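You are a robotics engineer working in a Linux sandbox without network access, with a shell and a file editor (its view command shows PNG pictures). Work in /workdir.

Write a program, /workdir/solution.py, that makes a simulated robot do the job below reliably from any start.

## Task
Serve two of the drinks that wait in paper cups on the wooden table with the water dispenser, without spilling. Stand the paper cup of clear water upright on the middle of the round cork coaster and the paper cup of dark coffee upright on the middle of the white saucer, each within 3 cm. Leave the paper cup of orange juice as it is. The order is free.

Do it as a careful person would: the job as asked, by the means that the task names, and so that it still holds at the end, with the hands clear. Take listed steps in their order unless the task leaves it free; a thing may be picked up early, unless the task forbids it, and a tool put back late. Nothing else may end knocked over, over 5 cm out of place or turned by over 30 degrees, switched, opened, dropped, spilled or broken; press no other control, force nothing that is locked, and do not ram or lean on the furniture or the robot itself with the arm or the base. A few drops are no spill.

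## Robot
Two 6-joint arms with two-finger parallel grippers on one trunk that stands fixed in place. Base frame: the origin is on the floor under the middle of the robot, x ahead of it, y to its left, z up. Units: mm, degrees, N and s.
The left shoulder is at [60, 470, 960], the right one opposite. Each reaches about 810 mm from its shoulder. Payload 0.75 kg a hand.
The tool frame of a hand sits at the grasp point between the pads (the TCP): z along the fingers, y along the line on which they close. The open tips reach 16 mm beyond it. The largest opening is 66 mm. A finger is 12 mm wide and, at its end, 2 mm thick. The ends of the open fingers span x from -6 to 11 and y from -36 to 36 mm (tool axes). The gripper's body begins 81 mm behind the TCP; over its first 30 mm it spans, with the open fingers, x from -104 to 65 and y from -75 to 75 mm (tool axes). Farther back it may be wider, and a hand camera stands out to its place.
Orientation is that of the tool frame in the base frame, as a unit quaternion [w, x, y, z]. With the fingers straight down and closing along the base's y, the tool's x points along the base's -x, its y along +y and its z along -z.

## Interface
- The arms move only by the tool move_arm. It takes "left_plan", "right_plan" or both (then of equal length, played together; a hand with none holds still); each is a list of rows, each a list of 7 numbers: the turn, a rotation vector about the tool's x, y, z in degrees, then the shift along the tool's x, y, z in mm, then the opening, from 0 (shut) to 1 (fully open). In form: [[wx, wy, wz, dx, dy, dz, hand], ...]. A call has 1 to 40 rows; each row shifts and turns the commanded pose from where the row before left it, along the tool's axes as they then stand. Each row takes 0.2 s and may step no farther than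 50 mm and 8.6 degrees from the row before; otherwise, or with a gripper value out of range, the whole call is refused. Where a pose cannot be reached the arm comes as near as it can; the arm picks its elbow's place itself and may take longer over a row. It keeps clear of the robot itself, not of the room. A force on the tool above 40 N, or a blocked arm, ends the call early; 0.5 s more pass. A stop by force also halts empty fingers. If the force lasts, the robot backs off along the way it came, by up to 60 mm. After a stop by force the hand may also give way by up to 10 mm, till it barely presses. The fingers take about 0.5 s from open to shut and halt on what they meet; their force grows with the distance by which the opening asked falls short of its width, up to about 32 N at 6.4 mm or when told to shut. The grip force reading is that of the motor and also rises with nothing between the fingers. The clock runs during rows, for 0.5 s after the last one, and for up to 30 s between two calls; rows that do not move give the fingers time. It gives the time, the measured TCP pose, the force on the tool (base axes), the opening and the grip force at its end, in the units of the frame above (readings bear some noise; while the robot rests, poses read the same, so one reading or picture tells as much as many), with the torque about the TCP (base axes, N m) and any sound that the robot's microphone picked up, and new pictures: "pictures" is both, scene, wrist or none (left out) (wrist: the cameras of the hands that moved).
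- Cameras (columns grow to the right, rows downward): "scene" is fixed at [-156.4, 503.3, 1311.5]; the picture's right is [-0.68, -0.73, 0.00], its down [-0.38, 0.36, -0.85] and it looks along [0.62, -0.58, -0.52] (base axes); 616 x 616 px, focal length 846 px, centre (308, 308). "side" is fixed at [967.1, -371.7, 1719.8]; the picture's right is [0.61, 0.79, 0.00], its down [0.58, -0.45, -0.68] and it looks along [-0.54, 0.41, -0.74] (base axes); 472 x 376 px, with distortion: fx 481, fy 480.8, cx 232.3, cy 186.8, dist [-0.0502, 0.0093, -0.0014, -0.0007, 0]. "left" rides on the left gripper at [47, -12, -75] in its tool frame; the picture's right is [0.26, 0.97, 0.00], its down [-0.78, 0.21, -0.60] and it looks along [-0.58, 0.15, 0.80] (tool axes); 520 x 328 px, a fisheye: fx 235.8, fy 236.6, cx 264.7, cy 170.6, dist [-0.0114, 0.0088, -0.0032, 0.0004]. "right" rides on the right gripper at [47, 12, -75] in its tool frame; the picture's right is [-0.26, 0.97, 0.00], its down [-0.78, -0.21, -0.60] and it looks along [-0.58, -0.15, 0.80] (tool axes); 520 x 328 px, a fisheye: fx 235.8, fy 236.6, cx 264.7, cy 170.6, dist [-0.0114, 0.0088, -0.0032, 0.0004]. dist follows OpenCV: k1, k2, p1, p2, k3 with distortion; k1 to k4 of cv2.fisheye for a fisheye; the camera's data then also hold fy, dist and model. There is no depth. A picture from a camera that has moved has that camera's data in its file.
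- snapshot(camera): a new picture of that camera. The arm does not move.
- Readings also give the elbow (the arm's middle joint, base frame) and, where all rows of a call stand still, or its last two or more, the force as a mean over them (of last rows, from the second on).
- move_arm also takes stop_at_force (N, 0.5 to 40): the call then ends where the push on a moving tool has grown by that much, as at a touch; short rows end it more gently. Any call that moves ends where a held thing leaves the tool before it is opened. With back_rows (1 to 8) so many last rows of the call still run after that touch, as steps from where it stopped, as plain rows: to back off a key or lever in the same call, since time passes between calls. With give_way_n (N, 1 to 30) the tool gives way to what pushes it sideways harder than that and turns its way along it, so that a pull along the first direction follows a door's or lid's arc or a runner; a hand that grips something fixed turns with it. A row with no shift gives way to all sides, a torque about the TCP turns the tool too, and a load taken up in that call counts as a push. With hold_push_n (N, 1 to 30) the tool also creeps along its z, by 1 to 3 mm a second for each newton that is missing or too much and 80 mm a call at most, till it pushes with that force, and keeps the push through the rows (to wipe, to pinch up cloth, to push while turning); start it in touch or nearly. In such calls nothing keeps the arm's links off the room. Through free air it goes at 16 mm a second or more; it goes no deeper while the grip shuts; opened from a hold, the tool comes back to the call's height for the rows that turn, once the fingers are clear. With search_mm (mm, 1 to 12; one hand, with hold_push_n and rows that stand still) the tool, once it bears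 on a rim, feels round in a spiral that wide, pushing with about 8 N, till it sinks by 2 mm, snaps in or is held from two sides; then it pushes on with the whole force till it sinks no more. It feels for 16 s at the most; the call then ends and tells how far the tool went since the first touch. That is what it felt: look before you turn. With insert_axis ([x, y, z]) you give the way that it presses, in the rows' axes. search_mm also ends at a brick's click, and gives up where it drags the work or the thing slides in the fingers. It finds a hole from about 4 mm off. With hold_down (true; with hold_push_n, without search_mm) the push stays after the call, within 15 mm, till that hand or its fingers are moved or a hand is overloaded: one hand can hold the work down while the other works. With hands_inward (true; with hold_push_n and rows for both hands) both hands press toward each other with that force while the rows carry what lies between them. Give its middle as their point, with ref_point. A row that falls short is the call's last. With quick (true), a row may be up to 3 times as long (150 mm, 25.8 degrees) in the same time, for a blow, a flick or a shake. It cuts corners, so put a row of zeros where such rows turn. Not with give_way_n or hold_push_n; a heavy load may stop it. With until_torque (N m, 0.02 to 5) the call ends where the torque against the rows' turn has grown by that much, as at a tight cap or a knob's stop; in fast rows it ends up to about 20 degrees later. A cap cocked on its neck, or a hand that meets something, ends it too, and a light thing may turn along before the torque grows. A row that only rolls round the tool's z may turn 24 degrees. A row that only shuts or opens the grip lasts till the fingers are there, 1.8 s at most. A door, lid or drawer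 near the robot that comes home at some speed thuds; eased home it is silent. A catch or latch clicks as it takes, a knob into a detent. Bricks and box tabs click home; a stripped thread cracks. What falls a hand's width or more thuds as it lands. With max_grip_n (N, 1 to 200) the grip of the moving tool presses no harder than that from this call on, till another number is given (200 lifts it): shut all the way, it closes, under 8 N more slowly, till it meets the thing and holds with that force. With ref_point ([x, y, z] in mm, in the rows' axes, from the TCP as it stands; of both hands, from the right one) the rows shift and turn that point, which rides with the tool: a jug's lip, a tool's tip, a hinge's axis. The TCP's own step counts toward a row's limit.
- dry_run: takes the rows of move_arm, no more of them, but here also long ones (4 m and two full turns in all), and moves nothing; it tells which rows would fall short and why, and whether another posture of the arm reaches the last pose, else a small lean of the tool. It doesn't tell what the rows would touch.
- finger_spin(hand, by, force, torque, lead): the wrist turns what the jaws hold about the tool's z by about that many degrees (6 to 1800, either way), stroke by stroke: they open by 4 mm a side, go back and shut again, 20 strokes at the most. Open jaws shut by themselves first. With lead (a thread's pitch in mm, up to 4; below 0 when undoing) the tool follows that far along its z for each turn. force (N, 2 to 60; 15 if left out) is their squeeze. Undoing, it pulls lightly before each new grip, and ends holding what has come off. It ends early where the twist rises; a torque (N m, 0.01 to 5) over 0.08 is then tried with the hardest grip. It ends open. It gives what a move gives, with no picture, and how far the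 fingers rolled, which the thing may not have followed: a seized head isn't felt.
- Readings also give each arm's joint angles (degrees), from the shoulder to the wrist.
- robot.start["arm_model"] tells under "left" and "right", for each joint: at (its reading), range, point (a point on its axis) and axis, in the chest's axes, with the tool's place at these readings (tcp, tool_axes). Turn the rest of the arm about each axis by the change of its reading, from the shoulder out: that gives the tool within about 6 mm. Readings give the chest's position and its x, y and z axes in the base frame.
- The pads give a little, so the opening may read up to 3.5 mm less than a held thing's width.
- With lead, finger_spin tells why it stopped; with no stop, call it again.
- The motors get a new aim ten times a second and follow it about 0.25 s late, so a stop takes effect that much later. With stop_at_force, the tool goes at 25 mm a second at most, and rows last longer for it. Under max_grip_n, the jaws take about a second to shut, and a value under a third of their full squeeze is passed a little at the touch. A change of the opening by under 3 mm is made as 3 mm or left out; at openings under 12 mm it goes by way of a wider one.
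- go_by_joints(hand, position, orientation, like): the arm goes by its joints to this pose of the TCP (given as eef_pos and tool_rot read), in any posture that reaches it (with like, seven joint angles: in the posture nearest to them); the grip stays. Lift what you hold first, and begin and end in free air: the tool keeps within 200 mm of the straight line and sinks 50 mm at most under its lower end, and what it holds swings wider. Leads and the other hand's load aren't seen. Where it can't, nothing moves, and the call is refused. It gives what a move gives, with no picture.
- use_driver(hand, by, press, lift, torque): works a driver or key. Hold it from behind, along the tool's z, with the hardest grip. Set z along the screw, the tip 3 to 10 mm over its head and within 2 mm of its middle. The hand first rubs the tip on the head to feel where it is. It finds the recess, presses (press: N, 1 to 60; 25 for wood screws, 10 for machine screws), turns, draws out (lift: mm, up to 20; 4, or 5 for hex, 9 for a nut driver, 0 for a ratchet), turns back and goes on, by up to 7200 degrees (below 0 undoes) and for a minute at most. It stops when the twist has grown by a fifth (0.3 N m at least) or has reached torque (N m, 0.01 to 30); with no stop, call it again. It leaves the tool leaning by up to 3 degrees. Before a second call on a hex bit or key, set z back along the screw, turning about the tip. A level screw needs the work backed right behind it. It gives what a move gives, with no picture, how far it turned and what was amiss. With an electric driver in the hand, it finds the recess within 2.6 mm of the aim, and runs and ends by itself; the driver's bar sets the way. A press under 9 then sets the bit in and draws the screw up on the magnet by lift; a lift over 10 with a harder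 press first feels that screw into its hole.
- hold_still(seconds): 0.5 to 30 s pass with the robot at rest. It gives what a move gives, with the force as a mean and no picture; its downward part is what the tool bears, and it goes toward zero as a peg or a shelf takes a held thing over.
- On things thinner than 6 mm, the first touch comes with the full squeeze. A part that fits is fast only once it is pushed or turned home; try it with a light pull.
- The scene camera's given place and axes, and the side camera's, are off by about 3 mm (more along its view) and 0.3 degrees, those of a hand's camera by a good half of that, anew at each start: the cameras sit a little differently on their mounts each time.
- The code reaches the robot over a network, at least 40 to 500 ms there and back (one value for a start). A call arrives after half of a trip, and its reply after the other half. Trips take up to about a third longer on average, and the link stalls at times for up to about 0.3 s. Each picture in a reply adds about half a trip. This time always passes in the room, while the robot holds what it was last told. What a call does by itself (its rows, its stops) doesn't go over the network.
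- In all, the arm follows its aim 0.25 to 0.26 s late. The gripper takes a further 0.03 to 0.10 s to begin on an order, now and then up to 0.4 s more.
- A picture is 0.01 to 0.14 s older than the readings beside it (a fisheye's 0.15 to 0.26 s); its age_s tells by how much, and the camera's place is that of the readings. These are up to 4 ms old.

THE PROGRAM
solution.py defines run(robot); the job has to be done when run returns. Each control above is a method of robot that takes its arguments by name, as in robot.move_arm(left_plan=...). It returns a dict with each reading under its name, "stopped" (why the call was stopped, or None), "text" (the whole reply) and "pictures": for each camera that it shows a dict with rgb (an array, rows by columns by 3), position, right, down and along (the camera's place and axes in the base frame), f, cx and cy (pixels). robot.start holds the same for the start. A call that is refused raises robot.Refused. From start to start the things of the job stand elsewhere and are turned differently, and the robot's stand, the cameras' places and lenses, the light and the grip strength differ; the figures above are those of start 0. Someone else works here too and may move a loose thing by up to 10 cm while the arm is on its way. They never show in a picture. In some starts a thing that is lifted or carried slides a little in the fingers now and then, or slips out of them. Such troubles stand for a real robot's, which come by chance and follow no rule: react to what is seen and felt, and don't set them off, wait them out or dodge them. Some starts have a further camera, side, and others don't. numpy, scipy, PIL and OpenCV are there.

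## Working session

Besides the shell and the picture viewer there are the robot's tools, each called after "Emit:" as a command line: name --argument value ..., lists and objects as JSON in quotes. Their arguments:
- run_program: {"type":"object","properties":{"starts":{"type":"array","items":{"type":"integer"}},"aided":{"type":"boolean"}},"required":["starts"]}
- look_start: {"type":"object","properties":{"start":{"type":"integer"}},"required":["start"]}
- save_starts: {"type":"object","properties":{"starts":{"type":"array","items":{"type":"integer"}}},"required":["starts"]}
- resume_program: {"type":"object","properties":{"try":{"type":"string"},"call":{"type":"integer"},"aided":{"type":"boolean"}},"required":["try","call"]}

Start 0 reads:
time: 0.0
left_eef_pos: [411.6, 360.9, 938.8]
left_tool_rot: [-0.006, 0.0, 1.0, 0.002]
left_contact_force: [0.6, 0.3, -0.6]
left_wrist_torque: [-0.03, -0.04, -0.01]
left_opening: 65.9
left_finger_force: 0.0
left_joint angles: [17.2, 6.4, 0.0, 105.7, 0.0, 68.6, 17.2]
left_elbow: [148.9, 442.8, 1251.0]
right_eef_pos: [346.1, -71.3, 986.6]
right_tool_rot: [-0.004, -0.001, 1.0, -0.006]
right_contact_force: [0.4, 0.8, 0.3]
right_wrist_torque: [0.07, -0.04, 0.03]
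right_opening: 65.9
right_finger_force: 0.0
right_joint angles: [54.3, 28.1, 0.0, 63.8, 0.1, 88.9, 54.1]
right_elbow: [173.0, -311.9, 1195.9]
chest position: [-0.1, 0.2, 959.8]
chest axes: [[1.0, 0.0, 0.0], [0.0, 1.0, 0.0], [0.0, 0.0, 1.0]]
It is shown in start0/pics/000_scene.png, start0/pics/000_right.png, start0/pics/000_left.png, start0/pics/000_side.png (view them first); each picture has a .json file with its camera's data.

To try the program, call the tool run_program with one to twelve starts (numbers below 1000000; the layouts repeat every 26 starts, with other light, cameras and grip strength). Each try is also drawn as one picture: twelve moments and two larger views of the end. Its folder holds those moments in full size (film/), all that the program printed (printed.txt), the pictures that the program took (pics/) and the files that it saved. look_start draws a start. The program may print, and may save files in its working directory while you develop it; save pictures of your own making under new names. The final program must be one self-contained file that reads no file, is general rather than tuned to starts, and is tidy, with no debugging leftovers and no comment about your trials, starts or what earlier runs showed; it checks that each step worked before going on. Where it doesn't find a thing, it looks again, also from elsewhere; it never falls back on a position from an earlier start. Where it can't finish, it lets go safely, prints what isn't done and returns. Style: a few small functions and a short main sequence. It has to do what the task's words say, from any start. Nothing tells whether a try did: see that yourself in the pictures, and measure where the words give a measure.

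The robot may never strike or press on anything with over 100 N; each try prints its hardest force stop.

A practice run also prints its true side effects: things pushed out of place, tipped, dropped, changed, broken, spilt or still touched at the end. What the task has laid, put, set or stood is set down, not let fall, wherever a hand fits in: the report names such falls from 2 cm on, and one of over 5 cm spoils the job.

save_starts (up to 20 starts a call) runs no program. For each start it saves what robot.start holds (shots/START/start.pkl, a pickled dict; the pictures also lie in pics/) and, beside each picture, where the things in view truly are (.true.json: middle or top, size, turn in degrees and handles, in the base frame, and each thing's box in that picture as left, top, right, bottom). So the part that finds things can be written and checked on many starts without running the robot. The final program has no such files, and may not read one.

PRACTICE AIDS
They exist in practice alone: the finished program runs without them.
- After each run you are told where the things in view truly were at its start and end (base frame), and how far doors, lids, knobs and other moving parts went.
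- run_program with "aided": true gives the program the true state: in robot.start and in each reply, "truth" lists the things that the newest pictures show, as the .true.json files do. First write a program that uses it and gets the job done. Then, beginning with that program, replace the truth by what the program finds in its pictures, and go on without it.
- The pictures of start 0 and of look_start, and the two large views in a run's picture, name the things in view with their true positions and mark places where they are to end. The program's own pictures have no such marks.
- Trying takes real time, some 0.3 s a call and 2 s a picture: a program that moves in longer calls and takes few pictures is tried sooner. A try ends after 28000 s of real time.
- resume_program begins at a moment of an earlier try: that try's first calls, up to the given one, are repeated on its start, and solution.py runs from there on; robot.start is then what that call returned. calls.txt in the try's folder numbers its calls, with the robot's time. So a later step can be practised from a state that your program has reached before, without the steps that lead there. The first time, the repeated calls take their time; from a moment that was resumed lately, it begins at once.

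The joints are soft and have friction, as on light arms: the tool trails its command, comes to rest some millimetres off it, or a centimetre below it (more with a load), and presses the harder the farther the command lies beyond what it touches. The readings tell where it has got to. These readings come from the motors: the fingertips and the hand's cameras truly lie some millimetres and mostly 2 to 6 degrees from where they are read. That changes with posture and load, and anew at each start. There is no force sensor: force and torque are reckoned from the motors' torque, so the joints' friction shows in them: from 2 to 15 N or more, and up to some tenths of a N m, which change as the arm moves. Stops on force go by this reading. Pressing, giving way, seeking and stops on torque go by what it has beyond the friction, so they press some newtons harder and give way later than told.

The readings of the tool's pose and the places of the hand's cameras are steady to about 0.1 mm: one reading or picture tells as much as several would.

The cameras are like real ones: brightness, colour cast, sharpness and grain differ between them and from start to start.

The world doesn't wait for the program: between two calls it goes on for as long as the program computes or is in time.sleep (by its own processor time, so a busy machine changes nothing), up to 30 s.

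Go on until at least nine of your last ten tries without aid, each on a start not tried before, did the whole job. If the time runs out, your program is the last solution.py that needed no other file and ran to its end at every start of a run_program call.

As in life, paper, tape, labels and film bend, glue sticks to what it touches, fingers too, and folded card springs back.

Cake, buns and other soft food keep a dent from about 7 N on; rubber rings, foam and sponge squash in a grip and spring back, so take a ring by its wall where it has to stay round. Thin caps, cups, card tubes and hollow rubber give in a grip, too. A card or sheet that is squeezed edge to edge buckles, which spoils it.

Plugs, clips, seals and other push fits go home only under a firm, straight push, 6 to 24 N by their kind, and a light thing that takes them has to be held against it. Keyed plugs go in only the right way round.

```bash
cd /workdir; ls -laR . | head -50; cat start0/pics/*.json; nproc; free -g; python3 -c "import cv2, numpy, scipy; print(cv2.__version__, numpy.__version__, scipy.__version__)"
```

```text
.:
total 16
drwxr-xr-x  4 agent agent 4096 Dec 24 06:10 .
drwxr-xr-x 22 root  root  4096 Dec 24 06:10 ..
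drwxr-xr-x  2 agent agent 4096 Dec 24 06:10 pics
drwxr-xr-x  3 agent agent 4096 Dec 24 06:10 start0

./pics:
total 8
drwxr-xr-x 2 agent agent 4096 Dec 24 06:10 .
drwxr-xr-x 4 agent agent 4096 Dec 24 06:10 ..

./start0:
total 12
drwxr-xr-x 3 agent agent 4096 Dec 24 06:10 .
drwxr-xr-x 4 agent agent 4096 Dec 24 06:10 ..
drwxr-xr-x 2 agent agent 4096 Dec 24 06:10 pics

./start0/pics:
total 1072
drwxr-xr-x 2 agent agent   4096 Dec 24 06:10 .
drwxr-xr-x 3 agent agent   4096 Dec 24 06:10 ..
-rw-r--r-- 1 agent agent    270 Jan  1  1970 000_left.json
-rw-r--r-- 1 agent agent 189473 Jan  1  1970 000_left.png
-rw-r--r-- 1 agent agent    274 Jan  1  1970 000_right.json
-rw-r--r-- 1 agent agent 226814 Jan  1  1970 000_right.png
-rw-r--r-- 1 agent agent    198 Jan  1  1970 000_scene.json
-rw-r--r-- 1 agent agent 414433 Jan  1  1970 000_scene.png
-rw-r--r-- 1 agent agent    276 Jan  1  1970 000_side.json
-rw-r--r-- 1 agent agent 230397 Jan  1  1970 000_side.png
{"position": [365.6, 347.3, 1014.2], "right": [-0.256, 0.9666, 0.0066], "down": [0.7837, 0.2035, 0.587], "along": [0.566, 0.1555, -0.8095], "f": 235.8, "cx": 264.7, "cy": 170.6, "fy": 236.6, "dist": [-0.0114, 0.0088, -0.0032, 0.0004], "model": "fisheye", "age_s": 0.195}{"position": [299.4, -58.4, 1062.0], "right": [0.2538, 0.9672, -0.0139], "down": [0.7823, -0.1968, 0.591], "along": [0.5689, -0.1609, -0.8065], "f": 235.8, "cx": 264.7, "cy": 170.6, "fy": 236.6, "dist": [-0.0114, 0.0088, -0.0032, 0.0004], "model": "fisheye", "age_s": 0.172}{"position": [-156.4, 503.3, 1311.5], "right": [-0.6837, -0.7298, 0.0], "down": [-0.3808, 0.3567, -0.8531], "along": [0.6226, -0.5832, -0.5218], "f": 846.2, "cx": 308.0, "cy": 308.0, "age_s": 0.044}{"position": [967.1, -371.7, 1719.8], "right": [0.6095, 0.7928, 0.0], "down": [0.5847, -0.4496, -0.6752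], "along": [-0.5353, 0.4116, -0.7376], "f": 481.0, "cx": 232.3, "cy": 186.8, "fy": 480.8, "dist": [-0.0502, 0.0093, -0.0014, -0.0007, 0], "model": "radial", "age_s": 0.032}2
               total        used        free      shared  buff/cache   available
Mem:               3           0           3           0           0           3
Swap:              0           0           0
4.12.0 2.3.5 1.16.1
```

View /workdir/start0/pics/000_scene.png

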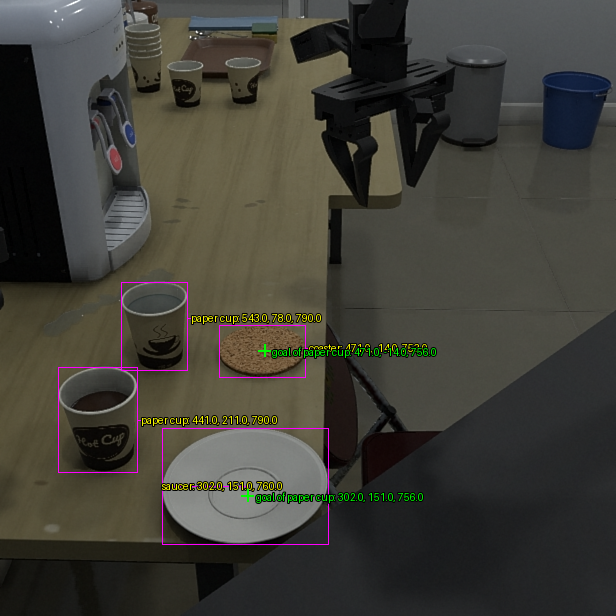

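View /workdir/start0/pics/000_right.png

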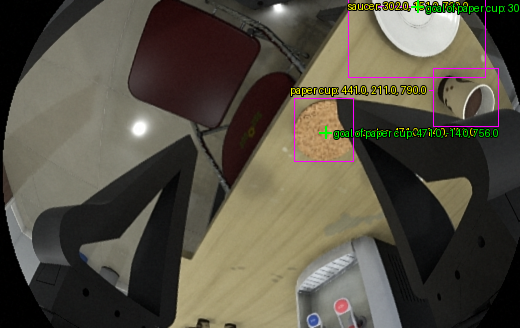

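View /workdir/start0/pics/000_left.png

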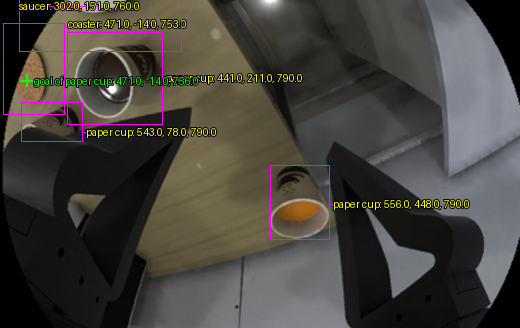

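View /workdir/start0/pics/000_side.png

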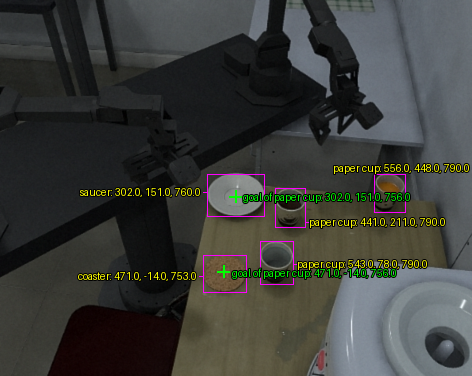

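Emit:
save_starts --starts '[0,1,2,3,4,5,6,7,8,9,10,11,12]'

```text
shots/0: start.pkl, pics/000_scene.true.json, pics/000_right.true.json, pics/000_left.true.json, pics/000_side.true.json
shots/1: start.pkl, pics/000_scene.true.json, pics/000_right.true.json, pics/000_left.true.json, pics/000_side.true.json
shots/2: start.pkl, pics/000_scene.true.json, pics/000_right.true.json, pics/000_left.true.json, pics/000_side.true.json
shots/3: start.pkl, pics/000_scene.true.json, pics/000_right.true.json, pics/000_left.true.json, pics/000_side.true.json
shots/4: start.pkl, pics/000_scene.true.json, pics/000_right.true.json, pics/000_left.true.json, pics/000_side.true.json
shots/5: start.pkl, pics/000_scene.true.json, pics/000_right.true.json, pics/000_left.true.json, pics/000_side.true.json
shots/6: start.pkl, pics/000_scene.true.json, pics/000_right.true.json, pics/000_left.true.json, pics/000_side.true.json
shots/7: start.pkl, pics/000_scene.true.json, pics/000_right.true.json, pics/000_left.true.json, pics/000_side.true.json
shots/8: start.pkl, pics/000_scene.true.json, pics/000_right.true.json, pics/000_left.true.json, pics/000_side.true.json
shots/9: start.pkl, pics/000_scene.true.json, pics/000_right.true.json, pics/000_left.true.json, pics/000_side.true.json
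shots/10: start.pkl, pics/000_scene.true.json, pics/000_right.true.json, pics/000_left.true.json, pics/000_side.true.json
shots/11: start.pkl, pics/000_scene.true.json, pics/000_right.true.json, pics/000_left.true.json, pics/000_side.true.json
shots/12: start.pkl, pics/000_scene.true.json, pics/000_right.true.json, pics/000_left.true.json, pics/000_side.true.json
```

```bash
cd /workdir; ls -R shots/0; for f in shots/0/pics/*.true.json; do echo $f; cat $f; echo; done; python3 -c "
import pickle
s=pickle.load(open('shots/0/start.pkl','rb'))
for k,v in s.items():
    if k=='pictures':
        for c,p in v.items(): print(c,{a:(b if a!='rgb' else b.shape) for a,b in p.items()})
    else: print(k,':',v)
"
```

```text
shots/0:
pics
start.pkl

shots/0/pics:
000_left.json
000_left.png
000_left.true.json
000_right.json
000_right.png
000_right.true.json
000_scene.json
000_scene.png
000_scene.true.json
000_side.json
000_side.png
000_side.true.json
shots/0/pics/000_left.true.json
{"time_s": 0.0, "things": [{"name": "paper cup", "centre": [543.0, 78.0, 790.0], "size": [70.0, 70.0, 80.0], "yaw": -113.0, "tilt": 0, "foot_top_z": [750.0, 830.0], "box": [21, 102, 82, 141]}, {"name": "coaster", "top": [471.0, -14.0, 756.0], "size": [80.0, 80.0], "yaw": 127.0}, {"name": "paper cup", "centre": [441.0, 211.0, 790.0], "size": [70.0, 70.0, 80.0], "yaw": 52.0, "tilt": 0, "foot_top_z": [750.0, 830.0], "box": [67, 32, 162, 124]}, {"name": "saucer", "top": [302.0, 151.0, 756.0], "size": [70.0, 70.0], "yaw": -45.0}, {"name": "paper cup", "centre": [556.0, 448.0, 790.0], "size": [70.0, 70.0, 80.0], "yaw": -45.0, "tilt": 0, "foot_top_z": [750.0, 830.0], "box": [270, 165, 329, 239]}, {"name": "coaster", "centre": [471.0, -14.0, 753.0], "size": [100.0, 100.0, 6.0], "yaw": 127.0, "tilt": 0, "foot_top_z":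 [750.0, 756.0], "box": [3, 23, 64, 114]}, {"name": "saucer", "centre": [302.0, 151.0, 760.0], "size": [150.0, 148.0, 20.0], "yaw": -45.0, "tilt": 0, "foot_top_z": [750.0, 770.0], "box": [19, -87, 181, 51]}]}
shots/0/pics/000_right.true.json
{"time_s": 0.0, "things": [{"name": "paper cup", "centre": [543.0, 78.0, 790.0], "size": [70.0, 70.0, 80.0], "yaw": -113.0, "tilt": 0, "foot_top_z": [750.0, 830.0]}, {"name": "coaster", "top": [471.0, -14.0, 756.0], "size": [80.0, 80.0], "yaw": 127.0}, {"name": "paper cup", "centre": [441.0, 211.0, 790.0], "size": [70.0, 70.0, 80.0], "yaw": 52.0, "tilt": 0, "foot_top_z": [750.0, 830.0], "box": [433, 68, 498, 126]}, {"name": "saucer", "top": [302.0, 151.0, 756.0], "size": [70.0, 70.0], "yaw": -45.0}, {"name": "paper cup", "centre": [556.0, 448.0, 790.0], "size": [70.0, 70.0, 80.0], "yaw": -45.0, "tilt": 0, "foot_top_z": [750.0, 830.0]}, {"name": "coaster", "centre": [471.0, -14.0, 753.0], "size": [100.0, 100.0, 6.0], "yaw": 127.0, "tilt": 0, "foot_top_z": [750.0, 756.0], "box": [294, 98, 353, 161]}, {"name": "saucer", "centre": [302.0, 151.0, 760.0], "size": [150.0, 148.0, 20.0], "yaw": -45.0, "tilt": 0, "foot_top_z": [750.0, 770.0], "box": [348, -67, 485, 77]}]}
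shots/0/pics/000_scene.true.json
{"time_s": 0.0, "things": [{"name": "paper cup", "centre": [543.0, 78.0, 790.0], "size": [70.0, 70.0, 80.0], "yaw": -113.0, "tilt": 0, "foot_top_z": [750.0, 830.0], "box": [121, 282, 187, 370]}, {"name": "coaster", "top": [471.0, -14.0, 756.0], "size": [80.0, 80.0], "yaw": 127.0}, {"name": "paper cup", "centre": [441.0, 211.0, 790.0], "size": [70.0, 70.0, 80.0], "yaw": 52.0, "tilt": 0, "foot_top_z": [750.0, 830.0], "box": [58, 367, 137, 472]}, {"name": "saucer", "top": [302.0, 151.0, 756.0], "size": [70.0, 70.0], "yaw": -45.0}, {"name": "paper cup", "centre": [556.0, 448.0, 790.0], "size": [70.0, 70.0, 80.0], "yaw": -45.0, "tilt": 0, "foot_top_z": [750.0, 830.0]}, {"name": "coaster", "centre": [471.0, -14.0, 753.0], "size": [100.0, 100.0, 6.0], "yaw": 127.0, "tilt": 0, "foot_top_z": [750.0, 756.0], "box": [219, 325, 305, 377]}, {"name": "saucer", "centre": [302.0, 151.0, 760.0], "size": [150.0, 148.0, 20.0], "yaw": -45.0, "tilt": 0, "foot_top_z": [750.0, 770.0], "box": [162, 428, 328, 544]}]}
shots/0/pics/000_side.true.json
{"time_s": 0.0, "things": [{"name": "paper cup", "centre": [543.0, 78.0, 790.0], "size": [70.0, 70.0, 80.0], "yaw": -113.0, "tilt": 0, "foot_top_z": [750.0, 830.0], "box": [260, 241, 293, 284]}, {"name": "coaster", "top": [471.0, -14.0, 756.0], "size": [80.0, 80.0], "yaw": 127.0}, {"name": "paper cup", "centre": [441.0, 211.0, 790.0], "size": [70.0, 70.0, 80.0], "yaw": 52.0, "tilt": 0, "foot_top_z": [750.0, 830.0], "box": [275, 188, 305, 227]}, {"name": "saucer", "top": [302.0, 151.0, 756.0], "size": [70.0, 70.0], "yaw": -45.0}, {"name": "paper cup", "centre": [556.0, 448.0, 790.0], "size": [70.0, 70.0, 80.0], "yaw": -45.0, "tilt": 0, "foot_top_z": [750.0, 830.0], "box": [374, 174, 405, 212]}, {"name": "coaster", "centre":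 [471.0, -14.0, 753.0], "size": [100.0, 100.0, 6.0], "yaw": 127.0, "tilt": 0, "foot_top_z": [750.0, 756.0], "box": [203, 255, 246, 292]}, {"name": "saucer", "centre": [302.0, 151.0, 760.0], "size": [150.0, 148.0, 20.0], "yaw": -45.0, "tilt": 0, "foot_top_z": [750.0, 770.0], "box": [207, 174, 264, 216]}]}
stopped : None
text : time: 0.0
left_eef_pos: [411.6, 360.9, 938.8]
left_tool_rot: [-0.006, 0.0, 1.0, 0.002]
left_contact_force: [0.6, 0.3, -0.6]
left_wrist_torque: [-0.03, -0.04, -0.01]
left_opening: 65.9
left_finger_force: 0.0
left_joint angles: [17.2, 6.4, 0.0, 105.7, 0.0, 68.6, 17.2]
left_elbow: [148.9, 442.8, 1251.0]
right_eef_pos: [346.1, -71.3, 986.6]
right_tool_rot: [-0.004, -0.001, 1.0, -0.006]
right_contact_force: [0.4, 0.8, 0.3]
right_wrist_torque: [0.07, -0.04, 0.03]
right_opening: 65.9
right_finger_force: 0.0
right_joint angles: [54.3, 28.1, 0.0, 63.8, 0.1, 88.9, 54.1]
right_elbow: [173.0, -311.9, 1195.9]
chest position: [-0.1, 0.2, 959.8]
chest axes: [[1.0, 0.0, 0.0], [0.0, 1.0, 0.0], [0.0, 0.0, 1.0]]
time : 0.0
left_eef_pos : [411.6, 360.9, 938.8]
left_tool_rot : [-0.006, 0.0, 1.0, 0.002]
left_contact_force : [0.6, 0.3, -0.6]
left_wrist_torque : [-0.03, -0.04, -0.01]
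left_opening : 65.9
left_finger_force : 0.0
left_joint angles : [17.2, 6.4, 0.0, 105.7, 0.0, 68.6, 17.2]
left_elbow : [148.9, 442.8, 1251.0]
right_eef_pos : [346.1, -71.3, 986.6]
right_tool_rot : [-0.004, -0.001, 1.0, -0.006]
right_contact_force : [0.4, 0.8, 0.3]
right_wrist_torque : [0.07, -0.04, 0.03]
right_opening : 65.9
right_finger_force : 0.0
right_joint angles : [54.3, 28.1, 0.0, 63.8, 0.1, 88.9, 54.1]
right_elbow : [173.0, -311.9, 1195.9]
chest position : [-0.1, 0.2, 959.8]
chest axes : [[1.0, 0.0, 0.0], [0.0, 1.0, 0.0], [0.0, 0.0, 1.0]]
scene {'position': array([-156.4,  503.3, 1311.5]), 'right': array([-0.6837, -0.7298,  0.    ]), 'down': array([-0.3808,  0.3567, -0.8531]), 'along': array([ 0.6226, -0.5832, -0.5218]), 'f': 846.2, 'cx': 308.0, 'cy': 308.0, 'age_s': 0.044, 'rgb': (616, 616, 3)}
right {'position': array([ 299.4,  -58.4, 1062. ]), 'right': array([ 0.2538,  0.9672, -0.0139]), 'down': array([ 0.7823, -0.1968,  0.591 ]), 'along': array([ 0.5689, -0.1609, -0.8065]), 'f': 235.8, 'cx': 264.7, 'cy': 170.6, 'fy': 236.6, 'dist': array([-0.0114,  0.0088, -0.0032,  0.0004]), 'model': 'fisheye', 'age_s': 0.172, 'rgb': (328, 520, 3)}
left {'position': array([ 365.6,  347.3, 1014.2]), 'right': array([-0.256 ,  0.9666,  0.0066]), 'down': array([0.7837, 0.2035, 0.587 ]), 'along': array([ 0.566 ,  0.1555, -0.8095]), 'f': 235.8, 'cx': 264.7, 'cy': 170.6, 'fy': 236.6, 'dist': array([-0.0114,  0.0088, -0.0032,  0.0004]), 'model': 'fisheye', 'age_s': 0.195, 'rgb': (328, 520, 3)}
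side {'position': array([ 967.1, -371.7, 1719.8]), 'right': array([0.6095, 0.7928, 0.    ]), 'down': array([ 0.5847, -0.4496, -0.6752]), 'along': array([-0.5353,  0.4116, -0.7376]), 'f': 481.0, 'cx': 232.3, 'cy': 186.8, 'fy': 480.8, 'dist': array([-0.0502,  0.0093, -0.0014, -0.0007,  0.    ]), 'model': 'radial', 'age_s': 0.032, 'rgb': (376, 472, 3)}
arm_model : {'left': {'at': [17.22, 6.42, 0.0, 105.7, 0.03, 68.63, 17.2], 'range': [[-175.0, 175.0], [-104.0, 70.0], [0.0, 0.0], [2.0, 178.0], [-175.0, 175.0], [-105.0, 126.0], [-175.0, 175.0]], 'point': [[60.0, 470.0, -48.0], [60.0, 470.0, 0.0], [60.0, 470.0, 0.0], [148.5, 442.6, 291.5], [325.5, 387.7, 216.2], [414.0, 360.3, 178.5], [412.7, 360.6, 73.8]], 'axis': [[0.0, 0.0, -1.0], [0.2961, 0.9552, 0.0], [0.0, 0.0, 0.0], [0.2961, 0.9552, 0.0], [-0.8849, 0.2743, 0.3764], [0.2959, 0.9552, -0.0005], [0.0125, -0.0033, 0.9999]], 'slides': [False, False, False, False, False, False, False], 'tcp': [411.6, 360.9, -21.2], 'tool_axes': [[-0.9999, -0.0006, 0.0117], [-0.0005, 1.0, 0.0034], [-0.0117, 0.0033, -0.9999]]}, 'right': {'at': [54.29, 28.13, 0.0, 63.83, 0.05, 88.9, 54.12], 'range': [[-175.0, 175.0], [-104.0, 70.0], [0.0, 0.0], [2.0, 178.0], [-175.0, 175.0], [-105.0, 126.0], [-175.0, 175.0]], 'point': [[60.0, -470.0, -48.1], [60.0, -470.0, 0.0], [60.0, -470.0, 0.0], [173.2, -312.5, 236.5], [289.9, -150.2, 229.6], [348.2, -69.0, 226.2], [347.2, -70.2, 121.5]], 'axis': [[0.0, 0.0, 1.0], [-0.812, 0.5837, 0.0], [0.0, 0.0, 0.0], [-0.812, 0.5837, 0.0], [0.5833, 0.8115, -0.0342], [-0.812, 0.5837, 0.0009], [-0.0095, -0.0116, -0.9999]], 'slides': [False, False, False, False, False, False, False], 'tcp': [346.4, -71.4, 26.5], 'tool_axes': [[-1.0, -0.0022, 0.0087], [-0.0023, 0.9999, -0.0116], [-0.0087, -0.0116, -0.9999]]}}
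```

Emit:
save_starts --starts '[13,14,15,16,17,18,19,20,21,22,23,24,25]'

```text
shots/13: start.pkl, pics/000_scene.true.json, pics/000_right.true.json, pics/000_left.true.json, pics/000_side.true.json
shots/14: start.pkl, pics/000_scene.true.json, pics/000_right.true.json, pics/000_left.true.json, pics/000_side.true.json
shots/15: start.pkl, pics/000_scene.true.json, pics/000_right.true.json, pics/000_left.true.json, pics/000_side.true.json
shots/16: start.pkl, pics/000_scene.true.json, pics/000_right.true.json, pics/000_left.true.json, pics/000_side.true.json
shots/17: start.pkl, pics/000_scene.true.json, pics/000_right.true.json, pics/000_left.true.json, pics/000_side.true.json
shots/18: start.pkl, pics/000_scene.true.json, pics/000_right.true.json, pics/000_left.true.json, pics/000_side.true.json
shots/19: start.pkl, pics/000_scene.true.json, pics/000_right.true.json, pics/000_left.true.json, pics/000_side.true.json
shots/20: start.pkl, pics/000_scene.true.json, pics/000_right.true.json, pics/000_left.true.json, pics/000_side.true.json
shots/21: start.pkl, pics/000_scene.true.json, pics/000_right.true.json, pics/000_left.true.json, pics/000_side.true.json
shots/22: start.pkl, pics/000_scene.true.json, pics/000_right.true.json, pics/000_left.true.json, pics/000_side.true.json
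shots/23: start.pkl, pics/000_scene.true.json, pics/000_right.true.json, pics/000_left.true.json, pics/000_side.true.json
shots/24: start.pkl, pics/000_scene.true.json, pics/000_right.true.json, pics/000_left.true.json, pics/000_side.true.json
shots/25: start.pkl, pics/000_scene.true.json, pics/000_right.true.json, pics/000_left.true.json, pics/000_side.true.json
```

```bash
cd /workdir; mkdir -p dev view; cat > dev/common.py <<'E'
import pickle, json, numpy as np, cv2, glob, os
def load(n):
    return pickle.load(open(f'/workdir/shots/{n}/start.pkl','rb'))
def truth(n):
    return json.load(open(f'/workdir/shots/{n}/pics/000_scene.true.json'))['things']
E
cd dev; python3 - <<'E'
from common import *
np.set_printoptions(suppress=True,precision=2)
for n in range(26):
    s=load(n)
    print(n,list(s['pictures']), 'L',s['left_eef_pos'],'R',s['right_eef_pos'],'scene',s['pictures']['scene']['position'],s['pictures']['scene']['f'],s['pictures']['scene']['rgb'].shape, 'chest',s['chest position'], s['arm_model']['left']['point'][1])
    for t in truth(n):
        if 'centre' in t: print('     ',t['name'],t['centre'],t['size'],t['yaw'],t['foot_top_z'])
E
```

```text
0 ['scene', 'right', 'left', 'side'] L [411.6, 360.9, 938.8] R [346.1, -71.3, 986.6] scene [-156.4  503.3 1311.5] 846.2 (616, 616, 3) chest [-0.1, 0.2, 959.8] [60.0, 470.0, 0.0]
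      paper cup [543.0, 78.0, 790.0] [70.0, 70.0, 80.0] -113.0 [750.0, 830.0]
      paper cup [441.0, 211.0, 790.0] [70.0, 70.0, 80.0] 52.0 [750.0, 830.0]
      paper cup [556.0, 448.0, 790.0] [70.0, 70.0, 80.0] -45.0 [750.0, 830.0]
      coaster [471.0, -14.0, 753.0] [100.0, 100.0, 6.0] 127.0 [750.0, 756.0]
      saucer [302.0, 151.0, 760.0] [150.0, 148.0, 20.0] -45.0 [750.0, 770.0]
1 ['scene', 'right', 'left', 'side'] L [374.5, 187.0, 985.6] R [406.2, -96.5, 938.4] scene [ 771.2  -95.6 1500.1] 725.0 (616, 616, 3) chest [-0.0, -0.1, 960.0] [60.0, 470.0, 0.0]
      paper cup [556.0, 11.0, 790.0] [70.0, 70.0, 80.0] 131.0 [750.0, 830.0]
      paper cup [468.0, 175.0, 790.0] [70.0, 70.0, 80.0] -177.0 [750.0, 830.0]
      coaster [462.0, -52.0, 753.0] [100.0, 100.0, 6.0] 143.0 [750.0, 756.0]
      saucer [375.0, 77.0, 760.0] [150.0, 148.0, 20.0] -45.0 [750.0, 770.0]
      paper cup [630.0, 374.0, 790.0] [70.0, 70.0, 80.0] -45.0 [750.0, 830.0]Traceback (most recent call last):
  File "<stdin>", line 7, in <module>
KeyError: 'size'
```

```bash
cd /workdir/dev; cat > common.py <<'E'
import pickle, json, numpy as np, cv2, glob, os
def load(n):
    return pickle.load(open(f'/workdir/shots/{n}/start.pkl','rb'))
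def truth(n):
    return json.load(open(f'/workdir/shots/{n}/pics/000_scene.true.json'))['things']
E
cat ../shots/1/pics/000_scene.true.json; echo; python3 - <<'E'
from common import *
np.set_printoptions(suppress=True,precision=2)
for n in range(26):
    s=load(n)
    print(n,list(s['pictures']), 'L',s['left_eef_pos'],'R',s['right_eef_pos'],'scene',s['pictures']['scene']['position'],s['pictures']['scene']['f'],s['pictures']['scene']['rgb'].shape, 'chest',s['chest position'])
    for t in truth(n):
        if 'centre' in t: print('     ',t['name'],t['centre'],t.get('size'),t.get('yaw'),t.get('foot_top_z'), 'box' in t)
E
```

```text
{"time_s": 0.0, "things": [{"name": "paper cup", "centre": [556.0, 11.0, 790.0], "size": [70.0, 70.0, 80.0], "yaw": 131.0, "tilt": 0, "foot_top_z": [750.0, 830.0], "box": [297, 465, 373, 552]}, {"name": "coaster", "top": [462.0, -52.0, 756.0], "size": [80.0, 80.0], "yaw": 143.0}, {"name": "paper cup", "centre": [468.0, 175.0, 790.0], "size": [70.0, 70.0, 80.0], "yaw": -177.0, "tilt": 0, "foot_top_z": [750.0, 830.0], "box": [415, 342, 484, 425]}, {"name": "saucer", "top": [375.0, 77.0, 756.0], "size": [70.0, 70.0], "yaw": -45.0}, {"name": "coaster", "centre": [462.0, -52.0, 753.0], "size": [100.0, 100.0, 6.0], "yaw": 143.0, "tilt": 0, "foot_top_z": [750.0, 756.0], "box": [201, 422, 293, 511]}, {"name": "saucer", "centre": [375.0, 77.0, 760.0], "size": [150.0, 148.0, 20.0], "yaw": -45.0, "tilt": 0, "foot_top_z": [750.0, 770.0], "box": [264, 304, 394, 415]}, {"name": "paper cup", "centre": [630.0, 374.0, 790.0], "size": [70.0, 70.0, 80.0], "yaw": -45.0, "tilt": 0, "foot_top_z": [750.0, 830.0]}, {"name": "hot tap lever", "centre": [798.0, -29.0, 913.0], "handles": [[789.0, -38.0, 889.0]], "moves": "turns", "axis": [0.71, -0.71, 0.0], "pivot": [810.0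, -17.0, 947.0], "now": -0.0, "shut_open": [0.0, 13.0]}]}
0 ['scene', 'right', 'left', 'side'] L [411.6, 360.9, 938.8] R [346.1, -71.3, 986.6] scene [-156.4  503.3 1311.5] 846.2 (616, 616, 3) chest [-0.1, 0.2, 959.8]
      paper cup [543.0, 78.0, 790.0] [70.0, 70.0, 80.0] -113.0 [750.0, 830.0] True
      paper cup [441.0, 211.0, 790.0] [70.0, 70.0, 80.0] 52.0 [750.0, 830.0] True
      paper cup [556.0, 448.0, 790.0] [70.0, 70.0, 80.0] -45.0 [750.0, 830.0] False
      coaster [471.0, -14.0, 753.0] [100.0, 100.0, 6.0] 127.0 [750.0, 756.0] True
      saucer [302.0, 151.0, 760.0] [150.0, 148.0, 20.0] -45.0 [750.0, 770.0] True
1 ['scene', 'right', 'left', 'side'] L [374.5, 187.0, 985.6] R [406.2, -96.5, 938.4] scene [ 771.2  -95.6 1500.1] 725.0 (616, 616, 3) chest [-0.0, -0.1, 960.0]
      paper cup [556.0, 11.0, 790.0] [70.0, 70.0, 80.0] 131.0 [750.0, 830.0] True
      paper cup [468.0, 175.0, 790.0] [70.0, 70.0, 80.0] -177.0 [750.0, 830.0] True
      coaster [462.0, -52.0, 753.0] [100.0, 100.0, 6.0] 143.0 [750.0, 756.0] True
      saucer [375.0, 77.0, 760.0] [150.0, 148.0, 20.0] -45.0 [750.0, 770.0] True
      paper cup [630.0, 374.0, 790.0] [70.0, 70.0, 80.0] -45.0 [750.0, 830.0] False
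      hot tap lever [798.0, -29.0, 913.0] None None None False
2 ['scene', 'right', 'left', 'side'] L [357.6, 216.8, 1037.2] R [331.6, -122.7, 984.7] scene [ 678.6 -495.8 1353.4] 641.5 (616, 616, 3) chest [-0.1, 0.1, 960.2]
      paper cup [569.0, -57.0, 790.0] [70.0, 70.0, 80.0] -146.0 [750.0, 830.0] True
      paper cup [535.0, 209.0, 790.0] [70.0, 70.0, 80.0] -176.0 [750.0, 830.0] True
      coaster [409.0, -133.0, 753.0] [100.0, 100.0, 6.0] -38.0 [750.0, 756.0] True
      saucer [350.0, 114.0, 760.0] [150.0, 148.0, 20.0] -56.0 [750.0, 770.0] True
      paper cup [624.0, 370.0, 790.0] [70.0, 70.0, 80.0] -45.0 [750.0, 830.0] True
      hot tap lever [763.0, -136.0, 913.0] None None None False
3 ['scene', 'right', 'left', 'side'] L [358.3, 281.0, 992.7] R [346.1, -76.1, 994.8] scene [ 789.5 -510.4 1291.7] 803.0 (616, 616, 3) chest [0.1, -0.1, 960.1]
      paper cup [606.0, 69.0, 790.0] [70.0, 70.0, 80.0] 9.0 [750.0, 830.0] True
      paper cup [531.0, 235.0, 790.0] [70.0, 70.0, 80.0] 158.0 [750.0, 830.0] True
      saucer [356.0, 95.0, 760.0] [150.0, 148.0, 20.0] -31.0 [750.0, 770.0] True
      coaster [532.0, -66.0, 753.0] [100.0, 100.0, 6.0] 131.0 [750.0, 756.0] True
      paper cup [640.0, 456.0, 790.0] [70.0, 70.0, 80.0] -45.0 [750.0, 830.0] True
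4 ['scene', 'right', 'left', 'side'] L [366.0, 291.0, 996.6] R [279.5, -75.1, 1032.4] scene [  309.  -1000.5  1975.4] 846.2 (616, 616, 3) chest [0.1, -0.1, 960.2]
      paper cup [617.0, 70.0, 790.0] [70.0, 70.0, 80.0] 97.0 [750.0, 830.0] True
      paper cup [561.0, 193.0, 790.0] [70.0, 70.0, 80.0] -160.0 [750.0, 830.0] True
      saucer [363.0, 92.0, 760.0] [150.0, 148.0, 20.0] -43.0 [750.0, 770.0] True
      coaster [479.0, -1.0, 753.0] [100.0, 100.0, 6.0] -36.0 [750.0, 756.0] True
      paper cup [617.0, 434.0, 790.0] [70.0, 70.0, 80.0] -45.0 [750.0, 830.0] True
5 ['scene', 'right', 'left', 'side'] L [400.1, 254.9, 959.4] R [281.5, -68.0, 1023.0] scene [ 842.6  -50.2 1514. ] 685.8 (616, 616, 3) chest [-0.0, -0.1, 959.9]
      paper cup [601.0, 51.0, 790.0] [70.0, 70.0, 80.0] -66.0 [750.0, 830.0] True
      paper cup [533.0, 180.0, 790.0] [70.0, 70.0, 80.0] 159.0 [750.0, 830.0] True
      saucer [348.0, 105.0, 760.0] [150.0, 148.0, 20.0] -45.0 [750.0, 770.0] True
      paper cup [602.0, 402.0, 790.0] [70.0, 70.0, 80.0] -45.0 [750.0, 830.0] True
      coaster [493.0, -52.0, 753.0] [100.0, 100.0, 6.0] -136.0 [750.0, 756.0] True
6 ['scene', 'right', 'left', 'side'] L [354.5, 221.8, 1028.8] R [285.4, -47.4, 951.8] scene [ 731.9   -4.5 1495.8] 708.4 (616, 616, 3) chest [-0.2, 0.1, 959.9]
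      paper cup [475.0, 75.0, 790.0] [70.0, 70.0, 80.0] -3.0 [750.0, 830.0] True
      paper cup [398.0, 183.0, 790.0] [70.0, 70.0, 80.0] 86.0 [750.0, 830.0] True
      coaster [376.0, 4.0, 753.0] [100.0, 100.0, 6.0] 51.0 [750.0, 756.0] True
      saucer [267.0, 115.0, 760.0] [150.0, 148.0, 20.0] -45.0 [750.0, 770.0] True
      paper cup [521.0, 412.0, 790.0] [70.0, 70.0, 80.0] -45.0 [750.0, 830.0] True
7 ['scene', 'right', 'left', 'side'] L [374.3, 187.1, 959.5] R [379.5, -174.1, 950.5] scene [ 820.    -2.9 1489.8] 682.9 (616, 616, 3) chest [0.1, 0.2, 959.9]
      paper cup [577.0, -62.0, 790.0] [70.0, 70.0, 80.0] 147.0 [750.0, 830.0] True
      paper cup [477.0, 171.0, 790.0] [70.0, 70.0, 80.0] 72.0 [750.0, 830.0] True
      coaster [466.0, -127.0, 753.0] [100.0, 100.0, 6.0] -45.0 [750.0, 756.0] True
      saucer [387.0, 33.0, 760.0] [150.0, 148.0, 20.0] -32.0 [750.0, 770.0] True
      paper cup [600.0, 333.0, 790.0] [70.0, 70.0, 80.0] -45.0 [750.0, 830.0] True
8 ['scene', 'right', 'left', 'side'] L [378.9, 238.8, 1041.0] R [347.0, -69.9, 966.4] scene [ 685.2 -291.8 1492.7] 779.0 (616, 616, 3) chest [0.1, 0.1, 959.9]
      paper cup [550.0, 40.0, 790.0] [70.0, 70.0, 80.0] 174.0 [750.0, 830.0] True
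      paper cup [462.0, 180.0, 790.0] [70.0, 70.0, 80.0] 118.0 [750.0, 830.0] True
      coaster [472.0, -64.0, 753.0] [100.0, 100.0, 6.0] -160.0 [750.0, 756.0] True
      saucer [338.0, 95.0, 760.0] [150.0, 148.0, 20.0] 145.0 [750.0, 770.0] True
      paper cup [591.0, 342.0, 790.0] [70.0, 70.0, 80.0] -45.0 [750.0, 830.0] False
      hot tap lever [763.0, -65.0, 913.0] None None None False
9 ['scene', 'right', 'left', 'side'] L [368.2, 266.2, 997.2] R [283.6, -58.0, 1014.2] scene [1104.  -197.7 1734.2] 846.2 (616, 616, 3) chest [0.1, 0.2, 960.0]
      paper cup [634.0, 71.0, 790.0] [70.0, 70.0, 80.0] 0.0 [750.0, 830.0] True
      paper cup [580.0, 240.0, 790.0] [70.0, 70.0, 80.0] -109.0 [750.0, 830.0] True
      saucer [407.0, 156.0, 760.0] [150.0, 148.0, 20.0] -22.0 [750.0, 770.0] True
      coaster [520.0, -32.0, 753.0] [100.0, 100.0, 6.0] -26.0 [750.0, 756.0] True
      paper cup [660.0, 414.0, 790.0] [70.0, 70.0, 80.0] -45.0 [750.0, 830.0] True
10 ['scene', 'right', 'left', 'side'] L [447.8, 380.2, 957.4] R [406.9, -95.0, 939.8] scene [  28.7  392.1 1449.6] 650.6 (616, 616, 3) chest [0.0, 0.1, 959.9]
      paper cup [592.0, 128.0, 790.0] [70.0, 70.0, 80.0] -155.0 [750.0, 830.0] True
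      paper cup [525.0, 255.0, 790.0] [70.0, 70.0, 80.0] -177.0 [750.0, 830.0] True
      coaster [512.0, -7.0, 753.0] [100.0, 100.0, 6.0] -23.0 [750.0, 756.0] True
      paper cup [656.0, 419.0, 790.0] [70.0, 70.0, 80.0] -45.0 [750.0, 830.0] True
      saucer [420.0, 148.0, 760.0] [150.0, 148.0, 20.0] 132.0 [750.0, 770.0] True
      hot tap lever [833.0, 6.0, 913.0] None None None True
11 ['scene', 'right', 'left', 'side'] L [348.2, 300.3, 967.1] R [285.9, -45.9, 948.2] scene [ 894.2 -394.7 1371.9] 781.4 (616, 616, 3) chest [-0.1, 0.2, 960.0]
      paper cup [617.0, 95.0, 790.0] [70.0, 70.0, 80.0] -143.0 [750.0, 830.0] True
      paper cup [520.0, 274.0, 790.0] [70.0, 70.0, 80.0] 159.0 [750.0, 830.0] True
      saucer [376.0, 157.0, 760.0] [150.0, 148.0, 20.0] -64.0 [750.0, 770.0] True
      coaster [597.0, -66.0, 753.0] [100.0, 100.0, 6.0] -41.0 [750.0, 756.0] True
      paper cup [661.0, 477.0, 790.0] [70.0, 70.0, 80.0] -45.0 [750.0, 830.0] False
12 ['scene', 'right', 'left', 'side'] L [357.8, 216.7, 989.7] R [406.0, -97.9, 951.9] scene [ 793.5 -488.8 1315.1] 794.1 (616, 616, 3) chest [-0.0, 0.2, 960.1]
      paper cup [614.0, 61.0, 790.0] [70.0, 70.0, 80.0] -17.0 [750.0, 830.0] True
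      paper cup [537.0, 221.0, 790.0] [70.0, 70.0, 80.0] 152.0 [750.0, 830.0] True
      coaster [579.0, -100.0, 753.0] [100.0, 100.0, 6.0] 144.0 [750.0, 756.0] True
      saucer [440.0, 113.0, 760.0] [150.0, 148.0, 20.0] 54.0 [750.0, 770.0] True
      paper cup [653.0, 399.0, 790.0] [70.0, 70.0, 80.0] -45.0 [750.0, 830.0] True
      hot tap lever [833.0, -65.0, 913.0] None None None False
13 ['scene', 'right', 'left', 'side'] L [454.6, 302.6, 960.7] R [407.5, -91.1, 945.2] scene [ 945.5  -10.6 1509.7] 716.1 (616, 616, 3) chest [0.1, -0.1, 960.0]
      paper cup [584.0, 72.0, 790.0] [70.0, 70.0, 80.0] -53.0 [750.0, 830.0] True
      paper cup [538.0, 230.0, 790.0] [70.0, 70.0, 80.0] 57.0 [750.0, 830.0] True
      coaster [565.0, -80.0, 753.0] [100.0, 100.0, 6.0] -38.0 [750.0, 756.0] True
      saucer [355.0, 141.0, 760.0] [150.0, 148.0, 20.0] -61.0 [750.0, 770.0] True
      paper cup [622.0, 438.0, 790.0] [70.0, 70.0, 80.0] -45.0 [750.0, 830.0] True
      hot tap lever [798.0, -29.0, 913.0] None None None False
14 ['scene', 'right', 'left', 'side'] L [378.1, 235.5, 998.8] R [284.2, -57.4, 1041.0] scene [ 581.  -426.9 1425.8] 758.6 (616, 616, 3) chest [-0.0, 0.1, 959.9]
      paper cup [555.0, 32.0, 790.0] [70.0, 70.0, 80.0] 145.0 [750.0, 830.0] True
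      paper cup [453.0, 192.0, 790.0] [70.0, 70.0, 80.0] -171.0 [750.0, 830.0] True
      saucer [350.0, 62.0, 760.0] [150.0, 148.0, 20.0] 145.0 [750.0, 770.0] True
      paper cup [562.0, 371.0, 790.0] [70.0, 70.0, 80.0] -45.0 [750.0, 830.0] True
      coaster [451.0, -78.0, 753.0] [100.0, 100.0, 6.0] 25.0 [750.0, 756.0] True
15 ['scene', 'right', 'left', 'side'] L [415.2, 273.1, 952.8] R [347.3, -70.2, 997.3] scene [ 714.2 -216.7 1505.8] 814.8 (616, 616, 3) chest [-0.0, 0.1, 959.9]
      paper cup [593.0, 69.0, 790.0] [70.0, 70.0, 80.0] 83.0 [750.0, 830.0] True
      paper cup [481.0, 202.0, 790.0] [70.0, 70.0, 80.0] 145.0 [750.0, 830.0] True
      saucer [381.0, 67.0, 760.0] [150.0, 148.0, 20.0] 46.0 [750.0, 770.0] True
      coaster [488.0, -42.0, 753.0] [100.0, 100.0, 6.0] 150.0 [750.0, 756.0] True
      paper cup [619.0, 436.0, 790.0] [70.0, 70.0, 80.0] -45.0 [750.0, 830.0] False
16 ['scene', 'right', 'left', 'side'] L [357.3, 216.4, 998.9] R [347.1, -67.8, 977.2] scene [ 921.4 -452.4 1317.6] 820.1 (616, 616, 3) chest [-0.1, 0.0, 960.0]
      paper cup [619.0, 54.0, 790.0] [70.0, 70.0, 80.0] 41.0 [750.0, 830.0] True
      paper cup [525.0, 216.0, 790.0] [70.0, 70.0, 80.0] -160.0 [750.0, 830.0] True
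      saucer [321.0, 82.0, 760.0] [150.0, 148.0, 20.0] 27.0 [750.0, 770.0] True
      coaster [583.0, -85.0, 753.0] [100.0, 100.0, 6.0] 124.0 [750.0, 756.0] True
      paper cup [622.0, 438.0, 790.0] [70.0, 70.0, 80.0] -45.0 [750.0, 830.0] False
      hot tap lever [763.0, -65.0, 913.0] None None None True
17 ['scene', 'right', 'left', 'side'] L [361.7, 211.0, 1003.5] R [337.6, -105.1, 985.9] scene [ 959.7 -666.1 1605.7] 846.2 (616, 616, 3) chest [0.2, -0.1, 959.8]
      paper cup [584.0, 57.0, 790.0] [70.0, 70.0, 80.0] 10.0 [750.0, 830.0] True
      paper cup [503.0, 196.0, 790.0] [70.0, 70.0, 80.0] -172.0 [750.0, 830.0] True
      saucer [338.0, 115.0, 760.0] [150.0, 148.0, 20.0] -45.0 [750.0, 770.0] True
      coaster [543.0, -100.0, 753.0] [100.0, 100.0, 6.0] 120.0 [750.0, 756.0] True
      paper cup [593.0, 412.0, 790.0] [70.0, 70.0, 80.0] -45.0 [750.0, 830.0] True
18 ['scene', 'right', 'left', 'side'] L [482.8, 293.6, 948.2] R [403.1, -110.4, 962.1] scene [ 723.5 -546.1 1319.1] 803.1 (616, 616, 3) chest [-0.1, -0.1, 959.9]
      paper cup [580.0, -8.0, 790.0] [70.0, 70.0, 80.0] 114.0 [750.0, 830.0] True
      paper cup [462.0, 142.0, 790.0] [70.0, 70.0, 80.0] -12.0 [750.0, 830.0] True
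      paper cup [568.0, 366.0, 790.0] [70.0, 70.0, 80.0] -45.0 [750.0, 830.0] True
      coaster [480.0, -125.0, 753.0] [100.0, 100.0, 6.0] 90.0 [750.0, 756.0] True
      saucer [313.0, 69.0, 760.0] [150.0, 148.0, 20.0] -45.0 [750.0, 770.0] True
      hot tap lever [798.0, -100.0, 913.0] None None None False
19 ['scene', 'right', 'left', 'side'] L [371.4, 246.2, 1027.1] R [285.4, -48.6, 916.2] scene [-104.1  400.  1311.3] 794.8 (616, 616, 3) chest [0.0, 0.0, 960.0]
      paper cup [581.0, 113.0, 790.0] [70.0, 70.0, 80.0] 72.0 [750.0, 830.0] True
      paper cup [486.0, 265.0, 790.0] [70.0, 70.0, 80.0] -106.0 [750.0, 830.0] True
      saucer [402.0, 130.0, 760.0] [150.0, 148.0, 20.0] -46.0 [750.0, 770.0] True
      coaster [513.0, -20.0, 753.0] [100.0, 100.0, 6.0] -68.0 [750.0, 756.0] True
      paper cup [626.0, 443.0, 790.0] [70.0, 70.0, 80.0] -45.0 [750.0, 830.0] False
20 ['scene', 'right', 'left', 'side'] L [363.7, 205.6, 974.7] R [349.6, -56.7, 1008.9] scene [ 877.1 -595.  1738. ] 846.2 (616, 616, 3) chest [-0.0, -0.1, 960.1]
      paper cup [541.0, 81.0, 790.0] [70.0, 70.0, 80.0] -174.0 [750.0, 830.0] True
      paper cup [500.0, 220.0, 790.0] [70.0, 70.0, 80.0] 43.0 [750.0, 830.0] True
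      saucer [324.0, 147.0, 760.0] [150.0, 148.0, 20.0] 122.0 [750.0, 770.0] True
      coaster [565.0, -100.0, 753.0] [100.0, 100.0, 6.0] -32.0 [750.0, 756.0] True
      paper cup [593.0, 409.0, 790.0] [70.0, 70.0, 80.0] -45.0 [750.0, 830.0] True
      hot tap lever [763.0, -65.0, 913.0] None None None True
21 ['scene', 'right', 'left', 'side'] L [371.7, 191.7, 977.7] R [397.8, -126.8, 940.3] scene [ 902.9 -110.1 1496.9] 697.7 (616, 616, 3) chest [0.1, -0.1, 960.0]
      paper cup [605.0, -30.0, 790.0] [70.0, 70.0, 80.0] 23.0 [750.0, 830.0] True
      paper cup [504.0, 226.0, 790.0] [70.0, 70.0, 80.0] -17.0 [750.0, 830.0] True
      coaster [440.0, -92.0, 753.0] [100.0, 100.0, 6.0] -140.0 [750.0, 756.0] True
      saucer [339.0, 43.0, 760.0] [150.0, 148.0, 20.0] -45.0 [750.0, 770.0] True
      paper cup [593.0, 340.0, 790.0] [70.0, 70.0, 80.0] -45.0 [750.0, 830.0] True
      hot tap lever [833.0, -136.0, 913.0] None None None False
22 ['scene', 'right', 'left', 'side'] L [315.4, 161.3, 1041.9] R [338.8, -101.1, 981.0] scene [ 865.2 -239.  1446.1] 778.2 (616, 616, 3) chest [-0.1, -0.1, 960.0]
      paper cup [596.0, 69.0, 790.0] [70.0, 70.0, 80.0] 44.0 [750.0, 830.0] True
      paper cup [537.0, 191.0, 790.0] [70.0, 70.0, 80.0] -28.0 [750.0, 830.0] True
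      coaster [491.0, -71.0, 753.0] [100.0, 100.0, 6.0] -162.0 [750.0, 756.0] True
      saucer [349.0, 89.0, 760.0] [150.0, 148.0, 20.0] 38.0 [750.0, 770.0] True
23 ['scene', 'right', 'left', 'side'] L [425.2, 401.4, 956.7] R [288.1, -21.1, 915.5] scene [ 886.3 -109.1 1464.1] 742.5 (616, 616, 3) chest [-0.0, 0.1, 960.0]
      paper cup [612.0, 90.0, 790.0] [70.0, 70.0, 80.0] 86.0 [750.0, 830.0] True
      paper cup [489.0, 269.0, 790.0] [70.0, 70.0, 80.0] -2.0 [750.0, 830.0] True
      saucer [381.0, 183.0, 760.0] [150.0, 148.0, 20.0] 136.0 [750.0, 770.0] True
      coaster [519.0, -20.0, 753.0] [100.0, 100.0, 6.0] -71.0 [750.0, 756.0] True
      paper cup [650.0, 466.0, 790.0] [70.0, 70.0, 80.0] -45.0 [750.0, 830.0] False
24 ['scene', 'right', 'left', 'side'] L [355.5, 270.2, 1032.6] R [405.8, -99.1, 955.9] scene [ 837.4  -82.5 1485.3] 718.0 (616, 616, 3) chest [0.0, 0.0, 959.9]
      paper cup [611.0, 45.0, 790.0] [70.0, 70.0, 80.0] -12.0 [750.0, 830.0] True
      paper cup [521.0, 247.0, 790.0] [70.0, 70.0, 80.0] -39.0 [750.0, 830.0] True
      coaster [501.0, -74.0, 753.0] [100.0, 100.0, 6.0] -111.0 [750.0, 756.0] True
      saucer [411.0, 97.0, 760.0] [150.0, 148.0, 20.0] -84.0 [750.0, 770.0] True
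      hot tap lever [798.0, -29.0, 913.0] None None None False
      paper cup [631.0, 447.0, 790.0] [70.0, 70.0, 80.0] -45.0 [750.0, 830.0] False
25 ['scene', 'right', 'left', 'side'] L [373.2, 188.9, 997.8] R [388.2, -154.8, 956.1] scene [1065.4 -614.1 1525.9] 846.2 (616, 616, 3) chest [0.0, 0.1, 960.0]
      paper cup [600.0, -27.0, 790.0] [70.0, 70.0, 80.0] 173.0 [750.0, 830.0] True
      paper cup [452.0, 171.0, 790.0] [70.0, 70.0, 80.0] -118.0 [750.0, 830.0] True
      coaster [491.0, -143.0, 753.0] [100.0, 100.0, 6.0] -144.0 [750.0, 756.0] True
      saucer [303.0, 79.0, 760.0] [150.0, 148.0, 20.0] -45.0 [750.0, 770.0] True
      paper cup [557.0, 376.0, 790.0] [70.0, 70.0, 80.0] -45.0 [750.0, 830.0] True
      hot tap lever [798.0, -100.0, 913.0] None None None True
```

```bash
cd /workdir/dev; python3 - <<'E'
from common import *
for g,(a,b) in enumerate([(1,10),(10,19),(19,26)]):
    ims=[]
    for n in range(a,b):
        im=load(n)['pictures']['scene']['rgb'][:,:,::-1].copy()
        cv2.putText(im,str(n),(5,25),0,0.9,(0,255,255),2)
        ims.append(im)
    while len(ims)<9: ims.append(np.zeros_like(ims[0]))
    cv2.imwrite(f'../view/scene{g}.png',np.vstack([np.hstack(ims[i*3:i*3+3]) for i in range(3)]))
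ims=[]
for n in range(12):
    im=load(n)['pictures']['side']['rgb'][:,:,::-1].copy()
    print(im.shape, load(n)['pictures']['side']['position'], load(n)['pictures']['left']['rgb'].shape, load(n)['pictures']['left']['f'])
    im=cv2.resize(im,(472,376))
    cv2.putText(im,str(n),(5,25),0,0.9,(0,255,255),2)
    ims.append(im)
cv2.imwrite(f'../view/side0.png',np.vstack([np.hstack(ims[i*4:i*4+4]) for i in range(3)]))
E
```

```text
(376, 472, 3) [ 967.1 -371.7 1719.8] (328, 520, 3) 235.8
(376, 472, 3) [-303.2  660.5 1460.9] (328, 520, 3) 235.8
(376, 472, 3) [ 143.3 -819.  1569.8] (328, 520, 3) 235.8
(376, 472, 3) [ 1136.2 -1065.9  1657.5] (328, 520, 3) 235.8
(376, 472, 3) [ 921.3 -541.5 1694.5] (328, 520, 3) 235.8
(376, 472, 3) [-120.4  473.7 1302.2] (328, 520, 3) 235.8
(376, 472, 3) [-264.6  425.4 1774.2] (328, 520, 3) 235.8
(376, 472, 3) [1003.  -645.1 1495.3] (328, 520, 3) 235.8
(376, 472, 3) [ -79.1  523.5 1269.8] (328, 520, 3) 235.8
(376, 472, 3) [ 422.6 -627.1 1734.2] (328, 520, 3) 235.8
(376, 472, 3) [ 892.1 -245.4 1364.5] (328, 520, 3) 235.8
(376, 472, 3) [1197.7 -730.6 1995. ] (328, 520, 3) 235.8
```

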